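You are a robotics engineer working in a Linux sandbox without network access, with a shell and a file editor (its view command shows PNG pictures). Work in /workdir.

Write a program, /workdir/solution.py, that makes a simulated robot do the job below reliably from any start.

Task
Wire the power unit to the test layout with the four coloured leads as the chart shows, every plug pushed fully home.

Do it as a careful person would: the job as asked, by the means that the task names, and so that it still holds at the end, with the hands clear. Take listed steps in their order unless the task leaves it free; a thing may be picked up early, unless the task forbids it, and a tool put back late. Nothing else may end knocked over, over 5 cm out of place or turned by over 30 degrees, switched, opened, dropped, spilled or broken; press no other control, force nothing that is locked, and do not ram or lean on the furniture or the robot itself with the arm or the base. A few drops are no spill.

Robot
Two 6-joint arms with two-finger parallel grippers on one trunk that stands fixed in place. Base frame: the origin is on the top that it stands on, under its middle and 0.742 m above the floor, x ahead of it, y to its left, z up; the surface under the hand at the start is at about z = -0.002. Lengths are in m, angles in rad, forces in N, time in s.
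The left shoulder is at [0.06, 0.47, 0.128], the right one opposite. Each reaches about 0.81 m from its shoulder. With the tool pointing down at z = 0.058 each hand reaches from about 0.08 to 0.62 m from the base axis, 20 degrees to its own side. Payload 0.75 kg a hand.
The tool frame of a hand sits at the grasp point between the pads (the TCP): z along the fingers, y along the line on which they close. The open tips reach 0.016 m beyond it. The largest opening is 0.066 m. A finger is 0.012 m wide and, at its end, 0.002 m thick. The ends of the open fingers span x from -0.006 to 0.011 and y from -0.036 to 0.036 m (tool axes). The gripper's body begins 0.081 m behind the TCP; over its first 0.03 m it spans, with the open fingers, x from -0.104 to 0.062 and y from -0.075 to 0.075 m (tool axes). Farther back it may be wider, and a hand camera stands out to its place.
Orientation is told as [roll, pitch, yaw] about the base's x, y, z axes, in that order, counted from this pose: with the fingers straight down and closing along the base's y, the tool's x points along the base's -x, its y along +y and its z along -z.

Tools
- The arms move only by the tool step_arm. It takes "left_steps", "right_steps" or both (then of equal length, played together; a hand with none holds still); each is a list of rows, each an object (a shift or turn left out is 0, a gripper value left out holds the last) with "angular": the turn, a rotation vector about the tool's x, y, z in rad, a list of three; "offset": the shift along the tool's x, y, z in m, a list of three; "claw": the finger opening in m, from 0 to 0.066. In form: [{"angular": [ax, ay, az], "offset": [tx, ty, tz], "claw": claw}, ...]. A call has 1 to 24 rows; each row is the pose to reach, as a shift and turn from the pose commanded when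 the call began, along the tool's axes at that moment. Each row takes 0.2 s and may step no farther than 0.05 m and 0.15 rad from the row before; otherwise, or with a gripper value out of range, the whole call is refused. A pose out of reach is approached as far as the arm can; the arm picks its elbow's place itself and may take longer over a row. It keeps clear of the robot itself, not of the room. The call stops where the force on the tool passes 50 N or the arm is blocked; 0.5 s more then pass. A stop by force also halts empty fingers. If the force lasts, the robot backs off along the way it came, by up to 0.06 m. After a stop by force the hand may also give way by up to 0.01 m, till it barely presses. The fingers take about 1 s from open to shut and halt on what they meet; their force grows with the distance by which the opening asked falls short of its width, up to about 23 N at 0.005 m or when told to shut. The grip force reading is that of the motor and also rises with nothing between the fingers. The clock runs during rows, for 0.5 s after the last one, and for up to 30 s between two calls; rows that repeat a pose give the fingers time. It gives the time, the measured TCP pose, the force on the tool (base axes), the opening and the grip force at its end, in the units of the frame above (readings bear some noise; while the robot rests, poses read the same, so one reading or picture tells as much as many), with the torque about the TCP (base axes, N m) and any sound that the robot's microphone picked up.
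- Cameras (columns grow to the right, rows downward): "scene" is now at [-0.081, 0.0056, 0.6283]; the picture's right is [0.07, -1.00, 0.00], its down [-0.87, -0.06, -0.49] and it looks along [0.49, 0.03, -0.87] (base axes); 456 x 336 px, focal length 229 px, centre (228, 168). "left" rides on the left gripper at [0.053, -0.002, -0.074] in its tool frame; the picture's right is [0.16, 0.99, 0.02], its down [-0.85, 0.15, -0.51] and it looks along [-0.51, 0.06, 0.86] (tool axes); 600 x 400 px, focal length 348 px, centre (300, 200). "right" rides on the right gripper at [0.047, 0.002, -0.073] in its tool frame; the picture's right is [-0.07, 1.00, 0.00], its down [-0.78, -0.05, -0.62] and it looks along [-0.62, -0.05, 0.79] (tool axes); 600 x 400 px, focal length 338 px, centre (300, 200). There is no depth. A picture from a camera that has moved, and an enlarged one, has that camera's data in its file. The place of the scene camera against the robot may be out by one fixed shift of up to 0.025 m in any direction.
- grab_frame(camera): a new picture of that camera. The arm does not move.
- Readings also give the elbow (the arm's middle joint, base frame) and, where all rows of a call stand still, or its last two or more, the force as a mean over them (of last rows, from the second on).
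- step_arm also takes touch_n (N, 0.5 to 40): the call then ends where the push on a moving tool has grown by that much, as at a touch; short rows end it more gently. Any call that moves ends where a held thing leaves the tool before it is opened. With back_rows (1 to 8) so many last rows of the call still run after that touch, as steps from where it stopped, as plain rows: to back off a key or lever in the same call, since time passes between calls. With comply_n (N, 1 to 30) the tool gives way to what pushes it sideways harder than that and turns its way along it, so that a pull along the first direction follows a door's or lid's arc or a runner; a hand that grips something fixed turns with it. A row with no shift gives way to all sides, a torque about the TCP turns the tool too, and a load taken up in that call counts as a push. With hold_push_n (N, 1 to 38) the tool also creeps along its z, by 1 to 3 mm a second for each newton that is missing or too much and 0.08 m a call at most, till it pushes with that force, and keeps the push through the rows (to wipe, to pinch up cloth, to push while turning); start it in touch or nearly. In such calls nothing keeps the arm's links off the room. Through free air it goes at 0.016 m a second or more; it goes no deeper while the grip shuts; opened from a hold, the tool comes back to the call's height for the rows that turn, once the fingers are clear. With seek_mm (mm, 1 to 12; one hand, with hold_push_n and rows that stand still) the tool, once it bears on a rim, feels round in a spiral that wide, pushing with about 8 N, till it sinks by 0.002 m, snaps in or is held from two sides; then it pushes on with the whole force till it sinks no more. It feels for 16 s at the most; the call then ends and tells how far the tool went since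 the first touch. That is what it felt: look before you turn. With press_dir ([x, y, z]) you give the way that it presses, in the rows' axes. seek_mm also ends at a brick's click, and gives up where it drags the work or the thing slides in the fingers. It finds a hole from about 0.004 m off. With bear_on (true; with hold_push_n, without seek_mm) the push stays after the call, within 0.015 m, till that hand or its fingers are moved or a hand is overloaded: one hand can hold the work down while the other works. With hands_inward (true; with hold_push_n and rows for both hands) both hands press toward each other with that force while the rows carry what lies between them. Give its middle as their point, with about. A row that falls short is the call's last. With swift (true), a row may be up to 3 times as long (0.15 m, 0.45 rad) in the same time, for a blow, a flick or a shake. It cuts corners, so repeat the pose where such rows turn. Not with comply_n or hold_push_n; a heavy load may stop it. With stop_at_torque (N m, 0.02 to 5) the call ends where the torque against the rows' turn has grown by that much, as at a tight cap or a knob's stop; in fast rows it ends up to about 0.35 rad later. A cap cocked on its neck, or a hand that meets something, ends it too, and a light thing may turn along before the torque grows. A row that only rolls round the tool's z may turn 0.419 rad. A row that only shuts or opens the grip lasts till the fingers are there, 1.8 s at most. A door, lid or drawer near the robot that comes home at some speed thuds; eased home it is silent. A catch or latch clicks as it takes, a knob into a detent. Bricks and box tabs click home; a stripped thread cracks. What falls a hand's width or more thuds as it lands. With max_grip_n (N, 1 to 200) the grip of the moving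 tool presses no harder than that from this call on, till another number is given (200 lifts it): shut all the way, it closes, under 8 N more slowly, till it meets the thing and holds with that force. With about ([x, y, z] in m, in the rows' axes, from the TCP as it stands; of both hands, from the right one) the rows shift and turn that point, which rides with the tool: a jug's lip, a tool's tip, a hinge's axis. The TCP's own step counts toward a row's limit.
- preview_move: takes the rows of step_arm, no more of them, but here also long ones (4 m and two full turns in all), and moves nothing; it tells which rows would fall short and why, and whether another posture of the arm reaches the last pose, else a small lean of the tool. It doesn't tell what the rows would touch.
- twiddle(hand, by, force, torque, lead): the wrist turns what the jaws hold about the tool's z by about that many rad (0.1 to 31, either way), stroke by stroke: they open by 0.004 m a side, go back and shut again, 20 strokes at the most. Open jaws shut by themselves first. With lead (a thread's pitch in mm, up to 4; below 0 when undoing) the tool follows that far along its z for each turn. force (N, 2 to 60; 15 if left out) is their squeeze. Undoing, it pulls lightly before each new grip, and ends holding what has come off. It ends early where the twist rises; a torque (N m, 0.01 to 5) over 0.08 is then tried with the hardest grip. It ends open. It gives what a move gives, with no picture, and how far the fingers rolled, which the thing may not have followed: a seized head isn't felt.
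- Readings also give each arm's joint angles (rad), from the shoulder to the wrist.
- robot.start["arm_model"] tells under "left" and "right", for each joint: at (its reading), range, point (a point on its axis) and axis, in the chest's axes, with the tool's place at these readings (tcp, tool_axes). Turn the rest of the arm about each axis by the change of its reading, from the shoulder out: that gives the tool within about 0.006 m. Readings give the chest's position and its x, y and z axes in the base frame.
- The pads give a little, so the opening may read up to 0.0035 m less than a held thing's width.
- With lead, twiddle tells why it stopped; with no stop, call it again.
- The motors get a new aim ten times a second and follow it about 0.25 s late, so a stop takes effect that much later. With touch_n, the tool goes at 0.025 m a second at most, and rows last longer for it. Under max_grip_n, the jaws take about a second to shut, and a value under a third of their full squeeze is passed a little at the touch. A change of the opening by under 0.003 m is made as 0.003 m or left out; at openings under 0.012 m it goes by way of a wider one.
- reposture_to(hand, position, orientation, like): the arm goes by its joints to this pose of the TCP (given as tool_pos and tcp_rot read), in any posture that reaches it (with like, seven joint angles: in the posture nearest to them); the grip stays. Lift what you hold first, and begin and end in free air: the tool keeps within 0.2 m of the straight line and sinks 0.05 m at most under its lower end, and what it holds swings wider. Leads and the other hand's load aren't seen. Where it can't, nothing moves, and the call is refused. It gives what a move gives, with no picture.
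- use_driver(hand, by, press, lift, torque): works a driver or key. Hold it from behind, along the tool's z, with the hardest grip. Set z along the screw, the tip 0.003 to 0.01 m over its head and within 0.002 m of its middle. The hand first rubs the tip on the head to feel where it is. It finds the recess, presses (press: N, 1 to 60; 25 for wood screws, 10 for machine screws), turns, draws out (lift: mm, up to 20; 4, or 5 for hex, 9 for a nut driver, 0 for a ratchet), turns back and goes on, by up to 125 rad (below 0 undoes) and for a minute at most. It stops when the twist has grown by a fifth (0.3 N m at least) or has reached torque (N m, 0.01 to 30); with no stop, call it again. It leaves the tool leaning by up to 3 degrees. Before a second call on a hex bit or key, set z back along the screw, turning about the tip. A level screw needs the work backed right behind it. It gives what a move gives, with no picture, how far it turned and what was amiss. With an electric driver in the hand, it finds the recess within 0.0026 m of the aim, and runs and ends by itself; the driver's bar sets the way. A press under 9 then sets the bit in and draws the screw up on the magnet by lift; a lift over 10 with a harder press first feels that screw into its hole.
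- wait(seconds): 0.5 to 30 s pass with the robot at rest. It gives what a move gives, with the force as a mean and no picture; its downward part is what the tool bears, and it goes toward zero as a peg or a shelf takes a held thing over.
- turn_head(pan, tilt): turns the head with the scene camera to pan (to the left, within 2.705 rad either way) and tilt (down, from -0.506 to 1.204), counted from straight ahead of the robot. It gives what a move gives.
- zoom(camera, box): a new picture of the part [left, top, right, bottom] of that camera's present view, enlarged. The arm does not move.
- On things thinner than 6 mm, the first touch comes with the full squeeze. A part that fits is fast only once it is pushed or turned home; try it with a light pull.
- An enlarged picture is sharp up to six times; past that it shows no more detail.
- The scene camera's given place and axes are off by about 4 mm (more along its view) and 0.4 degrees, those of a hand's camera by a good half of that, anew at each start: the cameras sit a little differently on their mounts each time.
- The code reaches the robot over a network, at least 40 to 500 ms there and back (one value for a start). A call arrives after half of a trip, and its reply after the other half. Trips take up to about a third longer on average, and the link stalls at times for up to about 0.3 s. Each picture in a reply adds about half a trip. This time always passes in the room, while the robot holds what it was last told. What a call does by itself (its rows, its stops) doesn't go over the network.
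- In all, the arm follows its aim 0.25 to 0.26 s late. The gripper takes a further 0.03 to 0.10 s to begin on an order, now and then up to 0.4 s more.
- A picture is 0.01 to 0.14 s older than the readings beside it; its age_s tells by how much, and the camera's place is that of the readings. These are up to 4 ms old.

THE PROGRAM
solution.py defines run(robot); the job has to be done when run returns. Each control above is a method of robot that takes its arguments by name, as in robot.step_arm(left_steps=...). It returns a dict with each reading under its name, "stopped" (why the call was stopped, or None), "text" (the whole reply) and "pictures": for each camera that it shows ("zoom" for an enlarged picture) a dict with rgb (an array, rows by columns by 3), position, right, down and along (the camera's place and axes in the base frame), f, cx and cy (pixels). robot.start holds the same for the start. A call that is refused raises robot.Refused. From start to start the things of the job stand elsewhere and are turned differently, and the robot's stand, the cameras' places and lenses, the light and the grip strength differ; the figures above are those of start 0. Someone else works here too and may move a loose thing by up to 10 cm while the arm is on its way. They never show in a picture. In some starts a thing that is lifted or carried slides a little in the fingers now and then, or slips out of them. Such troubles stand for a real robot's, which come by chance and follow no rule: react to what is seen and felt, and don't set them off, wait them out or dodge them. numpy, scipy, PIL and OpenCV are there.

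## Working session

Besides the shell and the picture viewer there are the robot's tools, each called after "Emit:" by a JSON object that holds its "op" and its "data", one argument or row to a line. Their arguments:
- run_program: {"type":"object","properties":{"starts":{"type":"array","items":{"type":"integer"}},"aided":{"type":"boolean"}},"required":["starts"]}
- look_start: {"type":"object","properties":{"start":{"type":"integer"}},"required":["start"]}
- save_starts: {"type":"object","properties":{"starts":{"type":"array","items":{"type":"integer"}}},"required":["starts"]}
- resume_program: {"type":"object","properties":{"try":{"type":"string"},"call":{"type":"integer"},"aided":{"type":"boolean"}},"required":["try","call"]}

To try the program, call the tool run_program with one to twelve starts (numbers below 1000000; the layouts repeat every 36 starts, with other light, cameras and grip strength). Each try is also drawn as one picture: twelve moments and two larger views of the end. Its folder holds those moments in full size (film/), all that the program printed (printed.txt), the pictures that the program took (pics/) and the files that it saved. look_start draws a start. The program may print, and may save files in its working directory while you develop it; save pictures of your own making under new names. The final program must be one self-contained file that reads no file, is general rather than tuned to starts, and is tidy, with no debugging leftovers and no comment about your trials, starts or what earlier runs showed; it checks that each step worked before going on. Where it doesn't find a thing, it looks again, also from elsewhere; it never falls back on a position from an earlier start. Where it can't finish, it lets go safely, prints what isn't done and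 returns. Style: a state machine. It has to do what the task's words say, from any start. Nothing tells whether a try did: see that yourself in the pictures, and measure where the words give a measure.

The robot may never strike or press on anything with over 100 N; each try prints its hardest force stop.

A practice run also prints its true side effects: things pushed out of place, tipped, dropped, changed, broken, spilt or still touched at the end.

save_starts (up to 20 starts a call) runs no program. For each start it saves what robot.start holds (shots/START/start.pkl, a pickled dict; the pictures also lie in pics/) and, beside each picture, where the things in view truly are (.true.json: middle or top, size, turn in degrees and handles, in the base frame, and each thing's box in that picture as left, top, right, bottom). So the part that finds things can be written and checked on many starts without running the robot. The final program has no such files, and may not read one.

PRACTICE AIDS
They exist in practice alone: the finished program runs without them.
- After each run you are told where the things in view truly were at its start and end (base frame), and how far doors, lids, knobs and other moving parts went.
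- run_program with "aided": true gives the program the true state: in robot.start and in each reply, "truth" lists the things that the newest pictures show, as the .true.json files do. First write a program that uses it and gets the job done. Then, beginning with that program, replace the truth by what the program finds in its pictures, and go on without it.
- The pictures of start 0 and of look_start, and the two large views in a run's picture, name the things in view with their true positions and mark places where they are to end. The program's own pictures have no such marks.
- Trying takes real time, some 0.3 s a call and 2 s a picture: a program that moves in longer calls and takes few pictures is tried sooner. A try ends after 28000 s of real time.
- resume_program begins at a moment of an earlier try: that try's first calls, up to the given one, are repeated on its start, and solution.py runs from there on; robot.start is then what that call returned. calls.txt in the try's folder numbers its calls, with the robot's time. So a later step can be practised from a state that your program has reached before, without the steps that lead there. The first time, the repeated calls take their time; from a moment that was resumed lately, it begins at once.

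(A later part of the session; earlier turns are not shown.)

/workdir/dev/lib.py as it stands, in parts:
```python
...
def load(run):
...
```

```bash
cd /workdir/runs; head -c 2500 053_start234/calls.txt; echo; echo ...; wc -l 053_*/calls.txt; grep -n -i "short\|block\|stopp" 053_start234/calls.txt | cut -c1-260 | head -20; ls 053_start234/pics | sort -n | head -60; grep -n "def .*chart\|fell short" /workdir/solution.py
```

```text
1 0.9 s reposture_to
2 2.0 s reposture_to
3 4.8 s step_arm
4 9.3 s step_arm
5 9.6 s grab_frame
6 14.0 s step_arm
7 17.9 s step_arm
8 18.2 s grab_frame
9 21.9 s step_arm
10 22.2 s zoom
11 26.5 s step_arm
12 26.8 s zoom
13 30.2 s step_arm
14 30.6 s zoom
15 34.4 s step_arm
16 34.8 s zoom
17 38.4 s step_arm
18 38.8 s zoom
19 42.6 s step_arm
20 45.8 s step_arm
21 46.1 s zoom
22 48.6 s step_arm
23 48.9 s zoom
24 51.4 s step_arm
25 51.7 s zoom
26 54.3 s step_arm
27 54.6 s zoom
28 57.0 s step_arm
29 57.4 s zoom
30 62.8 s step_arm
31 63.1 s zoom
32 68.2 s step_arm
33 70.4 s step_arm
34 70.8 s zoom
35 74.2 s step_arm
36 74.5 s zoom
37 78.2 s step_arm
38 78.5 s zoom
39 81.8 s step_arm
40 82.1 s zoom
41 85.8 s step_arm
42 87.2 s step_arm
43 88.3 s reposture_to
44 92.1 s step_arm
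45 96.4 s step_arm
46 96.7 s zoom
47 99.5 s step_arm
48 99.9 s zoom
49 102.9 s step_arm
50 103.2 s zoom
51 106.9 s step_arm
52 107.2 s zoom
53 112.3 s step_arm
54 112.6 s zoom
55 117.6 s step_arm
56 120.9 s step_arm
57 121.3 s zoom
58 124.5 s step_arm
59 124.8 s zoom
60 128.0 s step_arm
61 128.3 s zoom
62 131.6 s step_arm
63 131.9 s zoom
64 137.0 s step_arm
65 141.0 s step_arm
66 141.4 s zoom
67 148.2 s step_arm
68 148.6 s zoom
69 152.7 s step_arm
70 153.0 s zoom
71 157.1 s step_arm
72 157.4 s zoom
73 160.0 s step_arm
74 160.3 s zoom
75 163.4 s step_arm
76 163.7 s zoom
77 166.8 s step_arm
78 167.1 s zoom
79 171.8 s step_arm
80 173.4 s step_arm
81 173.8 s zoom
82 176.6 s step_arm
83 176.9 s zoom
84 181.5 s step_arm
85 181.8 s zoom
86 184.8 s step_arm
87 185.2 s zoom
88 188.2 s step_arm
89 188.6 s zoom
90 192.6 s step_arm
91 196.7 s step_arm
92 197.0 s zoom
93 201.6 s step_arm
94 201.9 s zoom
95 204.6 s step_arm
96 204.9 s zoom
97 207.3 s step_arm
98 207.7 s zoom
99 210.3 s step_arm
100 210.6 s zoom
101 213.3 s step_arm
102 213.6 s zoom
103 216.4 s step_arm
104 216.8 s zoom
105 220.4 s step_arm
106 220.7 s zoom
107 224.2 s step_arm
108 224.6 s zoom
109 227.2 s step_arm
110 227.5 s zoom
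111 229.9 s step_arm
112 230.3 s zoom
113 238.5 s step_arm
114 238.9 s grab_frame
115 239.4 s zoom
116 243.0 s step_arm
117 246.4 s step_arm
118 246.8 s grab_frame
119 247.3 s zoom
120 250.7 s step_arm
121 251.0 s zoom
122 251.5 s zoom
123 252.1 s zoom
124 252.6 s zoom
125 255.4 s step_arm
126 255.7 s zoom
127 259.9 s step_arm
128 264.2 s step_arm
129 264.5 s zoom
130 265.0 s zoom
131 265.5 s zoom
132 266.0 s zoom
133 268.0 s step_arm
134 268.4 s zoom
135 272.2 s step_arm
136 272.5 s grab_frame
137 273.0 s zoom
13
...
   574 053_start225/calls.txt
   621 053_start226/calls.txt
   668 053_start227/calls.txt
   754 053_start228/calls.txt
   619 053_start229/calls.txt
   662 053_start230/calls.txt
   588 053_start231/calls.txt
   675 053_start232/calls.txt
   723 053_start233/calls.txt
   719 053_start234/calls.txt
   608 053_start235/calls.txt
   580 053_start236/calls.txt
  7791 total
000_left.json
000_left.png
000_right.json
000_right.png
000_scene.json
000_scene.png
006_left.json
006_left.png
010_right.json
010_right.png
012_zoom.json
012_zoom.png
015_zoom.json
015_zoom.png
017_zoom.json
017_zoom.png
020_zoom.json
020_zoom.png
022_zoom.json
022_zoom.png
026_zoom.json
026_zoom.png
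029_zoom.json
029_zoom.png
031_zoom.json
031_zoom.png
034_zoom.json
034_zoom.png
036_zoom.json
036_zoom.png
039_zoom.json
039_zoom.png
043_zoom.json
043_zoom.png
046_zoom.json
046_zoom.png
048_zoom.json
048_zoom.png
051_zoom.json
051_zoom.png
059_zoom.json
059_zoom.png
061_zoom.json
061_zoom.png
064_zoom.json
064_zoom.png
066_zoom.json
066_zoom.png
069_zoom.json
069_zoom.png
073_zoom.json
073_zoom.png
075_zoom.json
075_zoom.png
078_zoom.json
078_zoom.png
080_zoom.json
080_zoom.png
084_zoom.json
084_zoom.png
684:            arm.give_up("fell short of its goal")
926:def chart_labels(picture, sheet):
958:def match_labels(chart, names):
1326:    def read_chart(self):
```

View /workdir/runs/053_start234/film.png

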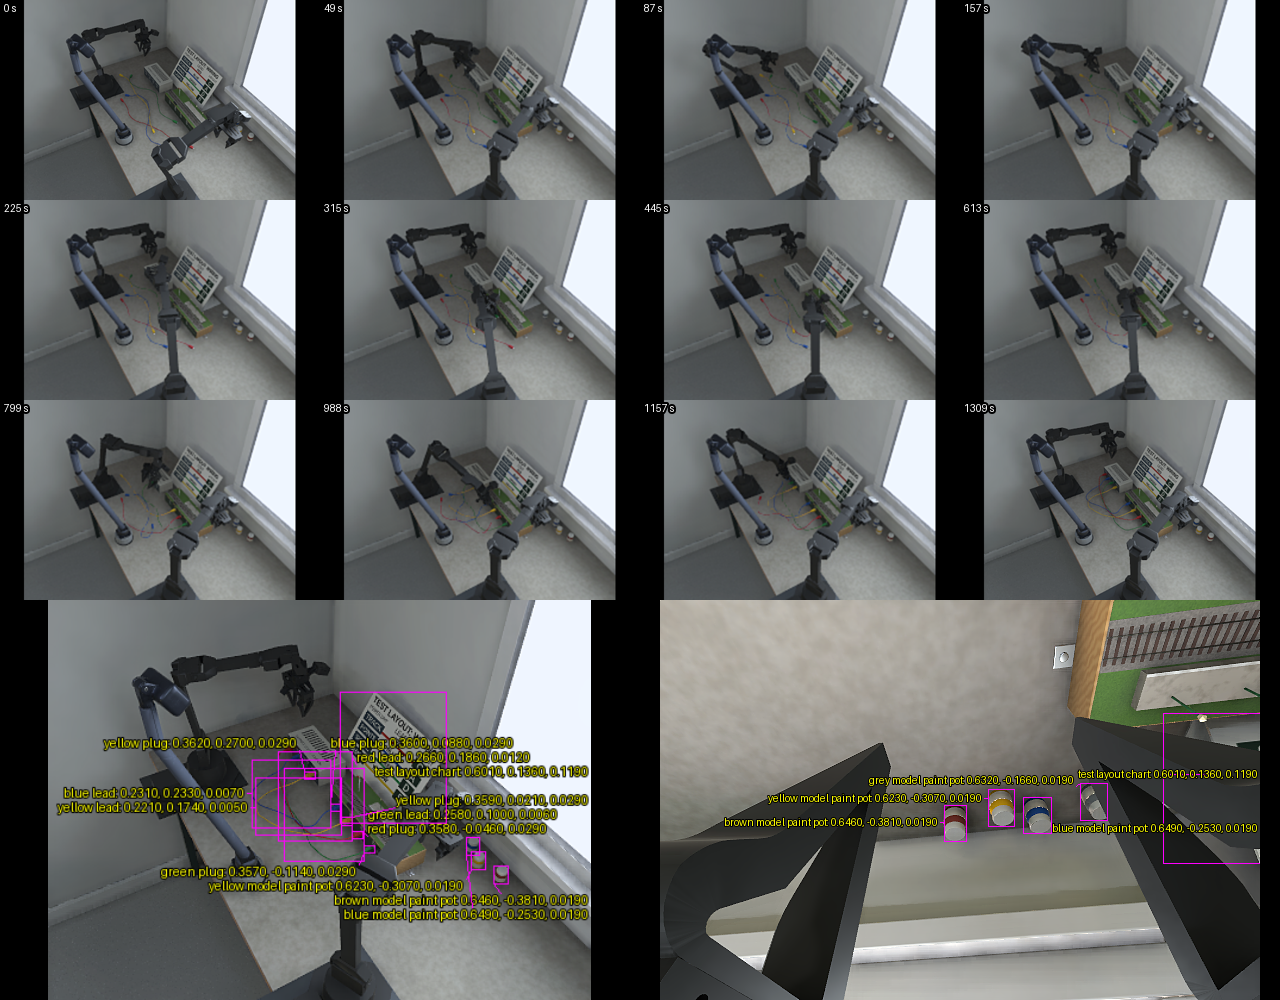

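```bash
cd /workdir; sed -n 655,700p solution.py; sed -n 1320,1365p solution.py; for d in runs/053_*; do cmp -s $d/solution.py solution.py && echo "$d same file"; done
```

```text
                q = arm.joints_for(Pose.putting(GRIP, first + part * (last - first), arm.pose_at(q).R))
            if abs(q - path[-1]).max() > 0.35 or self.clearance(arm, q, arm.width) < margin:
                return None
            path.append(q)
        return path[1:]

    def way(self, arm, pose):
        """A free way to the pose: direct, else over the top, else by the open space before the arm."""
        here, middle = arm.pose, np.array([0.24, 0.17 * arm.side, self.bench + 0.13])
        above = [end.shifted(max(0.0, middle[2] - end.p[2]) * UP) for end in (here, pose)]
        routes = [[], above[:1], above[1:], above]
        for shift in ([0, 0, 0], [0, -0.1 * arm.side, 0.05], [0.07, 0.1 * arm.side, 0.1]):
            ready = Pose(middle + shift, hand_axes(0, 0))
            routes += [[ready], [above[0], ready], [ready, above[1]], [above[0], ready, above[1]]]
        for straight, stops in product((True, False), routes):
            corners = [arm.q] + [arm.joints_for(stop) for stop in stops + [pose]]
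            if all(self.clearance(arm, q, arm.width) > -0.003 for q in corners[1:]):
                legs = [self.leg(arm, a, b, straight) for a, b in zip(corners, corners[1:])]
                if all(legs):
                    return sum(legs, [])
        return None

    def go(self, arm, pose):
        path = self.way(arm, pose)
        if path is None:
            raise Setback(f"no free way for the {arm.name} arm")
        arm.follow(path)
        arm.learn_friction()
        if np.linalg.norm(arm.pose.p - pose.p) > 0.025:
            arm.give_up("fell short of its goal")

    def varied(self, arm, poses, count, known):
        """So many of the free poses, as unlike each other and the known postures as can be, in a short tour."""
        free = [(pose, arm.joints_for(pose)) for pose in poses if self.allows(arm, pose, arm.width, 0.025)]
        chosen, tour, last = [], [], arm.q
        while free and len(chosen) < count:
            apart = cdist([q for _, q in free], [arm.q] + known + [q for _, q in chosen]).min(1)
            chosen.append(free.pop(apart.argmax()))
        while chosen:
            pose, last = chosen.pop(cdist([last], [q for _, q in chosen]).argmin())
            tour.append(pose)
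        return tour

    def reach(self, arm, poses, margin=0.015):
        """Goes to the first of the poses that is free; tells whether there was one."""
        for pose in poses:
            self.use(arm)
            self.room.go(arm, Pose(np.array([0.24, 0.14 * arm.side, 0.2]), hand_axes(0, -0.1)))
            arm.balance()
        self.calibrated = True
        return self.read_chart

    def read_chart(self):
        """Follows each coloured line of the chart to its labels, and finds the sockets that bear the same labels."""
        between = (self.panels[0].sockets[-1] + self.panels[1].sockets[0]) / 2
        sheet = Pose(between + 0.2 * self.panels[0].pose.R[:, 0], self.panels[0].pose.R)
        connections = []
        for arm, panel, name in zip(self.arms, self.panels, ("power unit", "test layout")):
            self.use(arm)
            names, chart, sockets = [[] for _ in panel.sockets], [], None
            for aside, yaw, tilt in ((0.1, 0, 0.7), (0.02, 0.3, 0.55), (0.18, -0.3, 0.7), (0.1, 0.4, 0.4)):
                yaw += 0.2 * np.sin(2.4 * (self.rounds - 1))
                stances = [(panel.pose.yaw + yaw + more, tilt - less, 0)
                           for less, more in product((0, 0.15, 0.3), (0, 0.25, -0.25, 0.5))]
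                if self.room.face(arm, panel.pose.p + 0.015 * UP, BEYOND, [(*s, 0.24) for s in stances]):
                    for index, words in enumerate(names):
                        word = socket_label(arm.zoom(panel.sockets[index] + 0.015 * UP, 0.06), panel, index)
                        words += [] if word is None else [word]
                target = sheet.outer([0, aside * arm.side - 0.04, 0.1])
                if self.room.face(arm, target, BETWEEN, [(*s, away) for away, s in product((0.42, 0.35), stances)]):
                    chart += chart_labels(arm.zoom(target, 0.24), sheet)
                sockets = match_labels(chart, names)
                if sockets:
                    break
            else:
                raise Setback(f"the chart's labels for the {name} could not be read")
            for colour, index in sockets.items():
                socket, other = panel.socket(index), self.arms[arm is self.arms[0]]
                servers = [(each, plugging_tilts(self.room, each, socket)) for each in (arm, other)]
                server, tilts = max(servers, key=lambda option: min(len(option[1]), 2))
                tilts = tilts or [min(PLUGGING_TILTS)]
                connections.append(Connection(colour, name, socket, arm.side, arm, server, tilts))
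        self.connections = connections
        return self.begin_round

    def scan_bench(self):
        """Maps the loose plugs and the cords in one arm's reach, from other places each time."""
        stay = any(task.fetcher is self.arm for task in self.open_connections) and not self.idle
        self.use(self.arm if stay else self.arms[self.arm is self.arms[0]])
        arm, shift = self.arm, (0.025 + 0.01 * self.idle) * heading(2.4 * self.rounds)
        wanted = {task.colour for task in self.open_connections if task.fetcher is arm or self.idle}
        self.loose, self.cords = [], {colour: np.zeros((0, 3)) for colour in LEADS}
runs/053_start225 same file
runs/053_start226 same file
runs/053_start227 same file
runs/053_start228 same file
runs/053_start229 same file
runs/053_start230 same file
runs/053_start231 same file
runs/053_start232 same file
runs/053_start233 same file
runs/053_start234 same file
runs/053_start235 same file
runs/053_start236 same file
```

```bash
cd /workdir; cat > tmp/charts053.py <<'EOF'
import glob,cv2,numpy as np
tiles=[]
for r in sorted(glob.glob('/workdir/runs/053_*')):
    im=cv2.imread(r+'/pics/000_scene.png')
    t=cv2.resize(im[0:150,110:350],None,fx=2,fy=2,interpolation=cv2.INTER_CUBIC)
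    cv2.putText(t,r.split('start')[1],(3,290),0,0.7,(255,0,255),2)
    tiles.append(t)
cv2.imwrite('/workdir/tmp/charts053.png',np.vstack([np.hstack(tiles[i:i+3]) for i in range(0,12,3)]))
EOF
python3 tmp/charts053.py; cat runs/053_start225/pics/012_zoom.json; ls runs/053_start225/pics | grep -c zoom.png
```

```text
{"position": [0.1483, -0.1549, 0.1628], "right": [-0.0428, 0.8988, 0.4363], "down": [0.181, -0.4225, 0.8881], "along": [0.9826, 0.117, -0.1446], "f": 382.8, "cx": 334.3, "cy": 222.8, "age_s": 0.041}128
```

```bash
cd /workdir; cat > tmp/charts053.py <<'EOF'
import glob,cv2,json,numpy as np
tiles=[]
for r in sorted(glob.glob('/workdir/runs/053_*')):
    best=None
    for f in glob.glob(r+'/pics/*_zoom.json'):
        j=json.load(open(f))
        if j['f']<700 and j['along'][2]>-0.45 and j['along'][0]>0.7:
            im=cv2.imread(f[:-5]+'.png')
            h=cv2.cvtColor(im,cv2.COLOR_BGR2GRAY)
            score=cv2.Canny(h,80,200).mean()-20*abs(j['right'][2])*0.1
            if best is None or score>best[0]: best=(score,im,f)
    im=best[1][::-1,::-1] if best else cv2.imread(r+'/pics/000_scene.png')
    print(r,best and best[2].split('/')[-1])
    t=cv2.resize(im,(520,347),interpolation=cv2.INTER_AREA)
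    cv2.putText(t,r.split('start')[1],(3,340),0,0.7,(255,0,255),2)
    tiles.append(t)
cv2.imwrite('/workdir/tmp/charts053.png',np.vstack([np.hstack(tiles[i:i+3]) for i in range(0,12,3)]))
EOF
python3 tmp/charts053.py
```

```text
/workdir/runs/053_start225 076_zoom.json
/workdir/runs/053_start226 033_zoom.json
/workdir/runs/053_start227 110_zoom.json
/workdir/runs/053_start228 117_zoom.json
/workdir/runs/053_start229 020_zoom.json
/workdir/runs/053_start230 015_zoom.json
/workdir/runs/053_start231 028_zoom.json
/workdir/runs/053_start232 080_zoom.json
/workdir/runs/053_start233 070_zoom.json
/workdir/runs/053_start234 064_zoom.json
/workdir/runs/053_start235 015_zoom.json
/workdir/runs/053_start236 020_zoom.json
```

View /workdir/tmp/charts053.png

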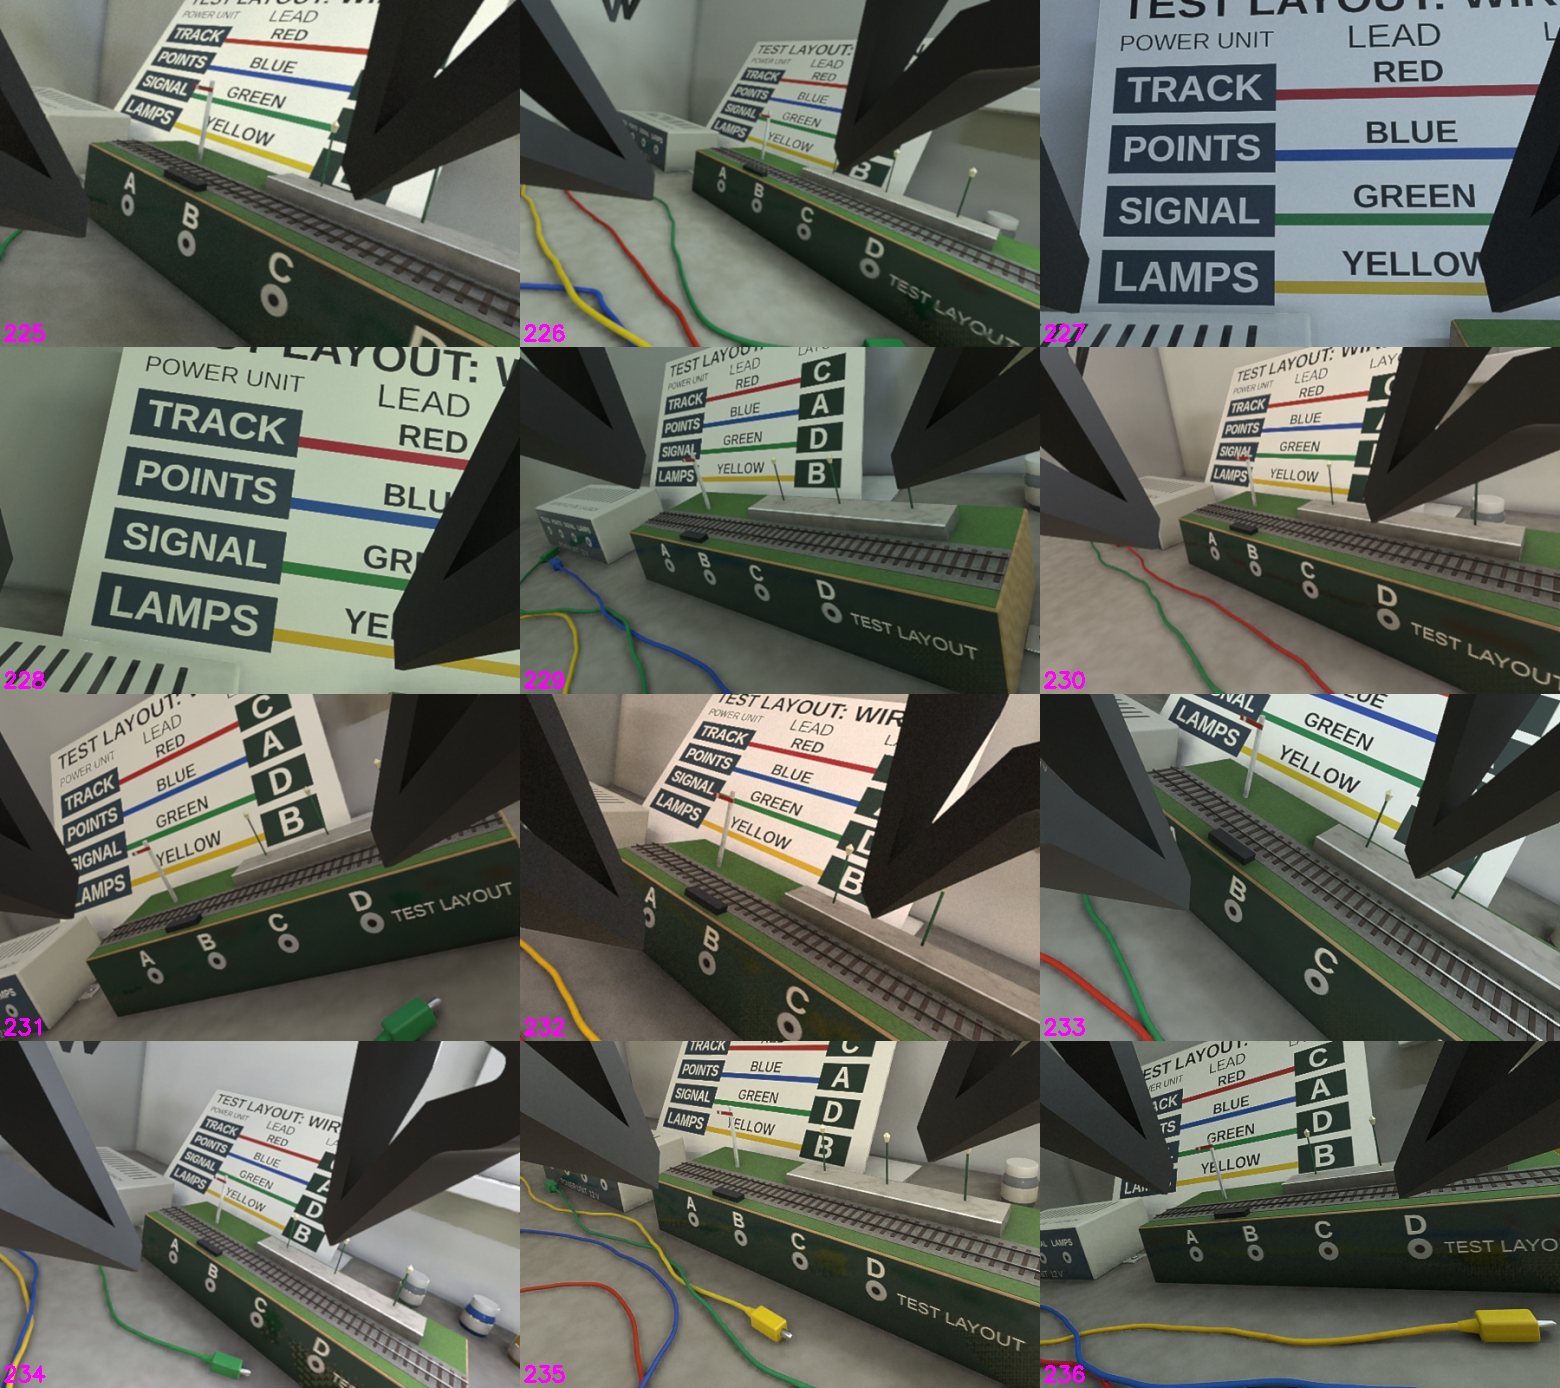

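```bash
cd /workdir; cat > tmp/charts053b.py <<'EOF'
import glob,cv2,json,numpy as np
tiles=[]
for r in sorted(glob.glob('/workdir/runs/053_*')):
    names=sorted(glob.glob(r+'/pics/*.json'),key=lambda f:int(f.split('/')[-1].split('_')[0]))
    cands=[]
    for f in names:
        if not f.endswith('_zoom.json'): continue
        j=json.load(open(f)); p=np.array(j['position']); a=np.array(j['along'])
        if a[0]<0.6: continue
        hit=p+a*(0.58-p[0])/a[0]
        if 0.06<hit[2]<0.2 and 560<j['f']<1100: cands.append(f)
    f=cands[-1]
    print(r.split('_')[-1],[c.split('/')[-1][:3] for c in cands])
    t=cv2.resize(cv2.imread(f[:-5]+'.png')[::-1,::-1],(300,200),interpolation=cv2.INTER_AREA)
    cv2.putText(t,r.split('start')[1],(3,194),0,0.6,(255,0,255),2)
    tiles.append(t)
cv2.imwrite('/workdir/tmp/charts053b.jpg',np.vstack([np.hstack(tiles[i:i+4]) for i in range(0,12,4)]))
EOF
python3 tmp/charts053b.py; md5sum solution.py
```

```text
start225 ['058', '079', '097', '113', '122']
start226 ['074', '087', '132', '141']
start227 ['066', '087', '090', '110', '119']
start228 ['048', '081', '088', '117', '126']
start229 ['041', '087', '090', '110', '119']
start230 ['039', '046', '056', '108', '117']
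start231 ['047', '055', '062', '117', '126']
start232 ['063', '084', '115', '124']
start233 ['082', '094', '110', '119']
start234 ['039', '043', '089', '112', '154', '163']
start235 ['031', '056', '080', '082', '111', '120']
start236 ['111']
0e5b35f7bc2895269eecf7dfbd953bdc  solution.py
```

View /workdir/tmp/charts053b.jpg

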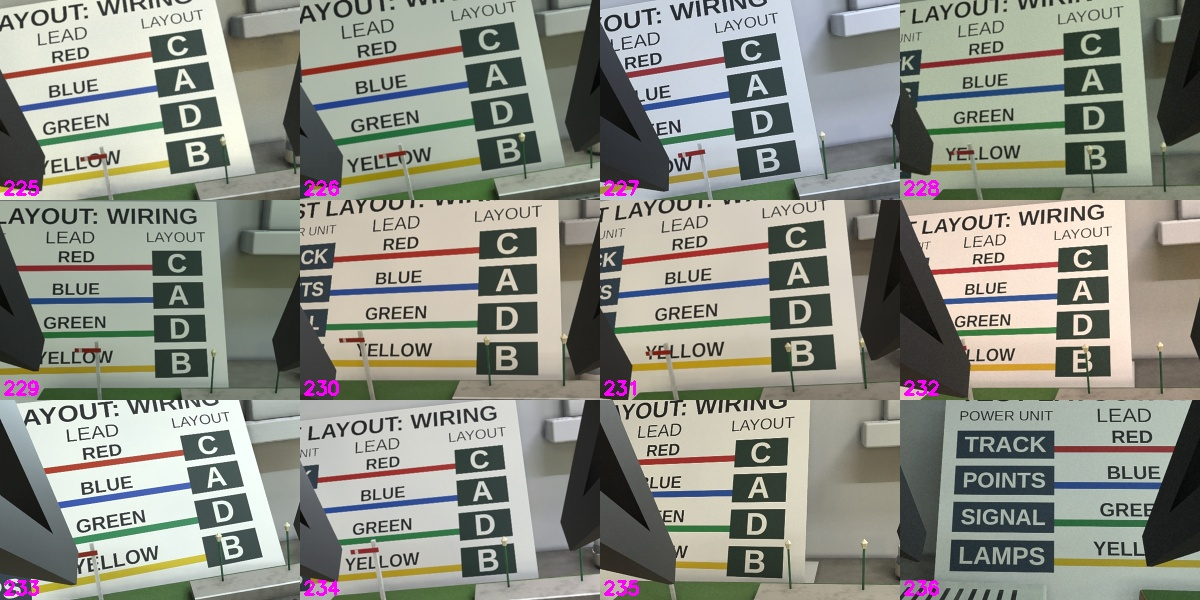

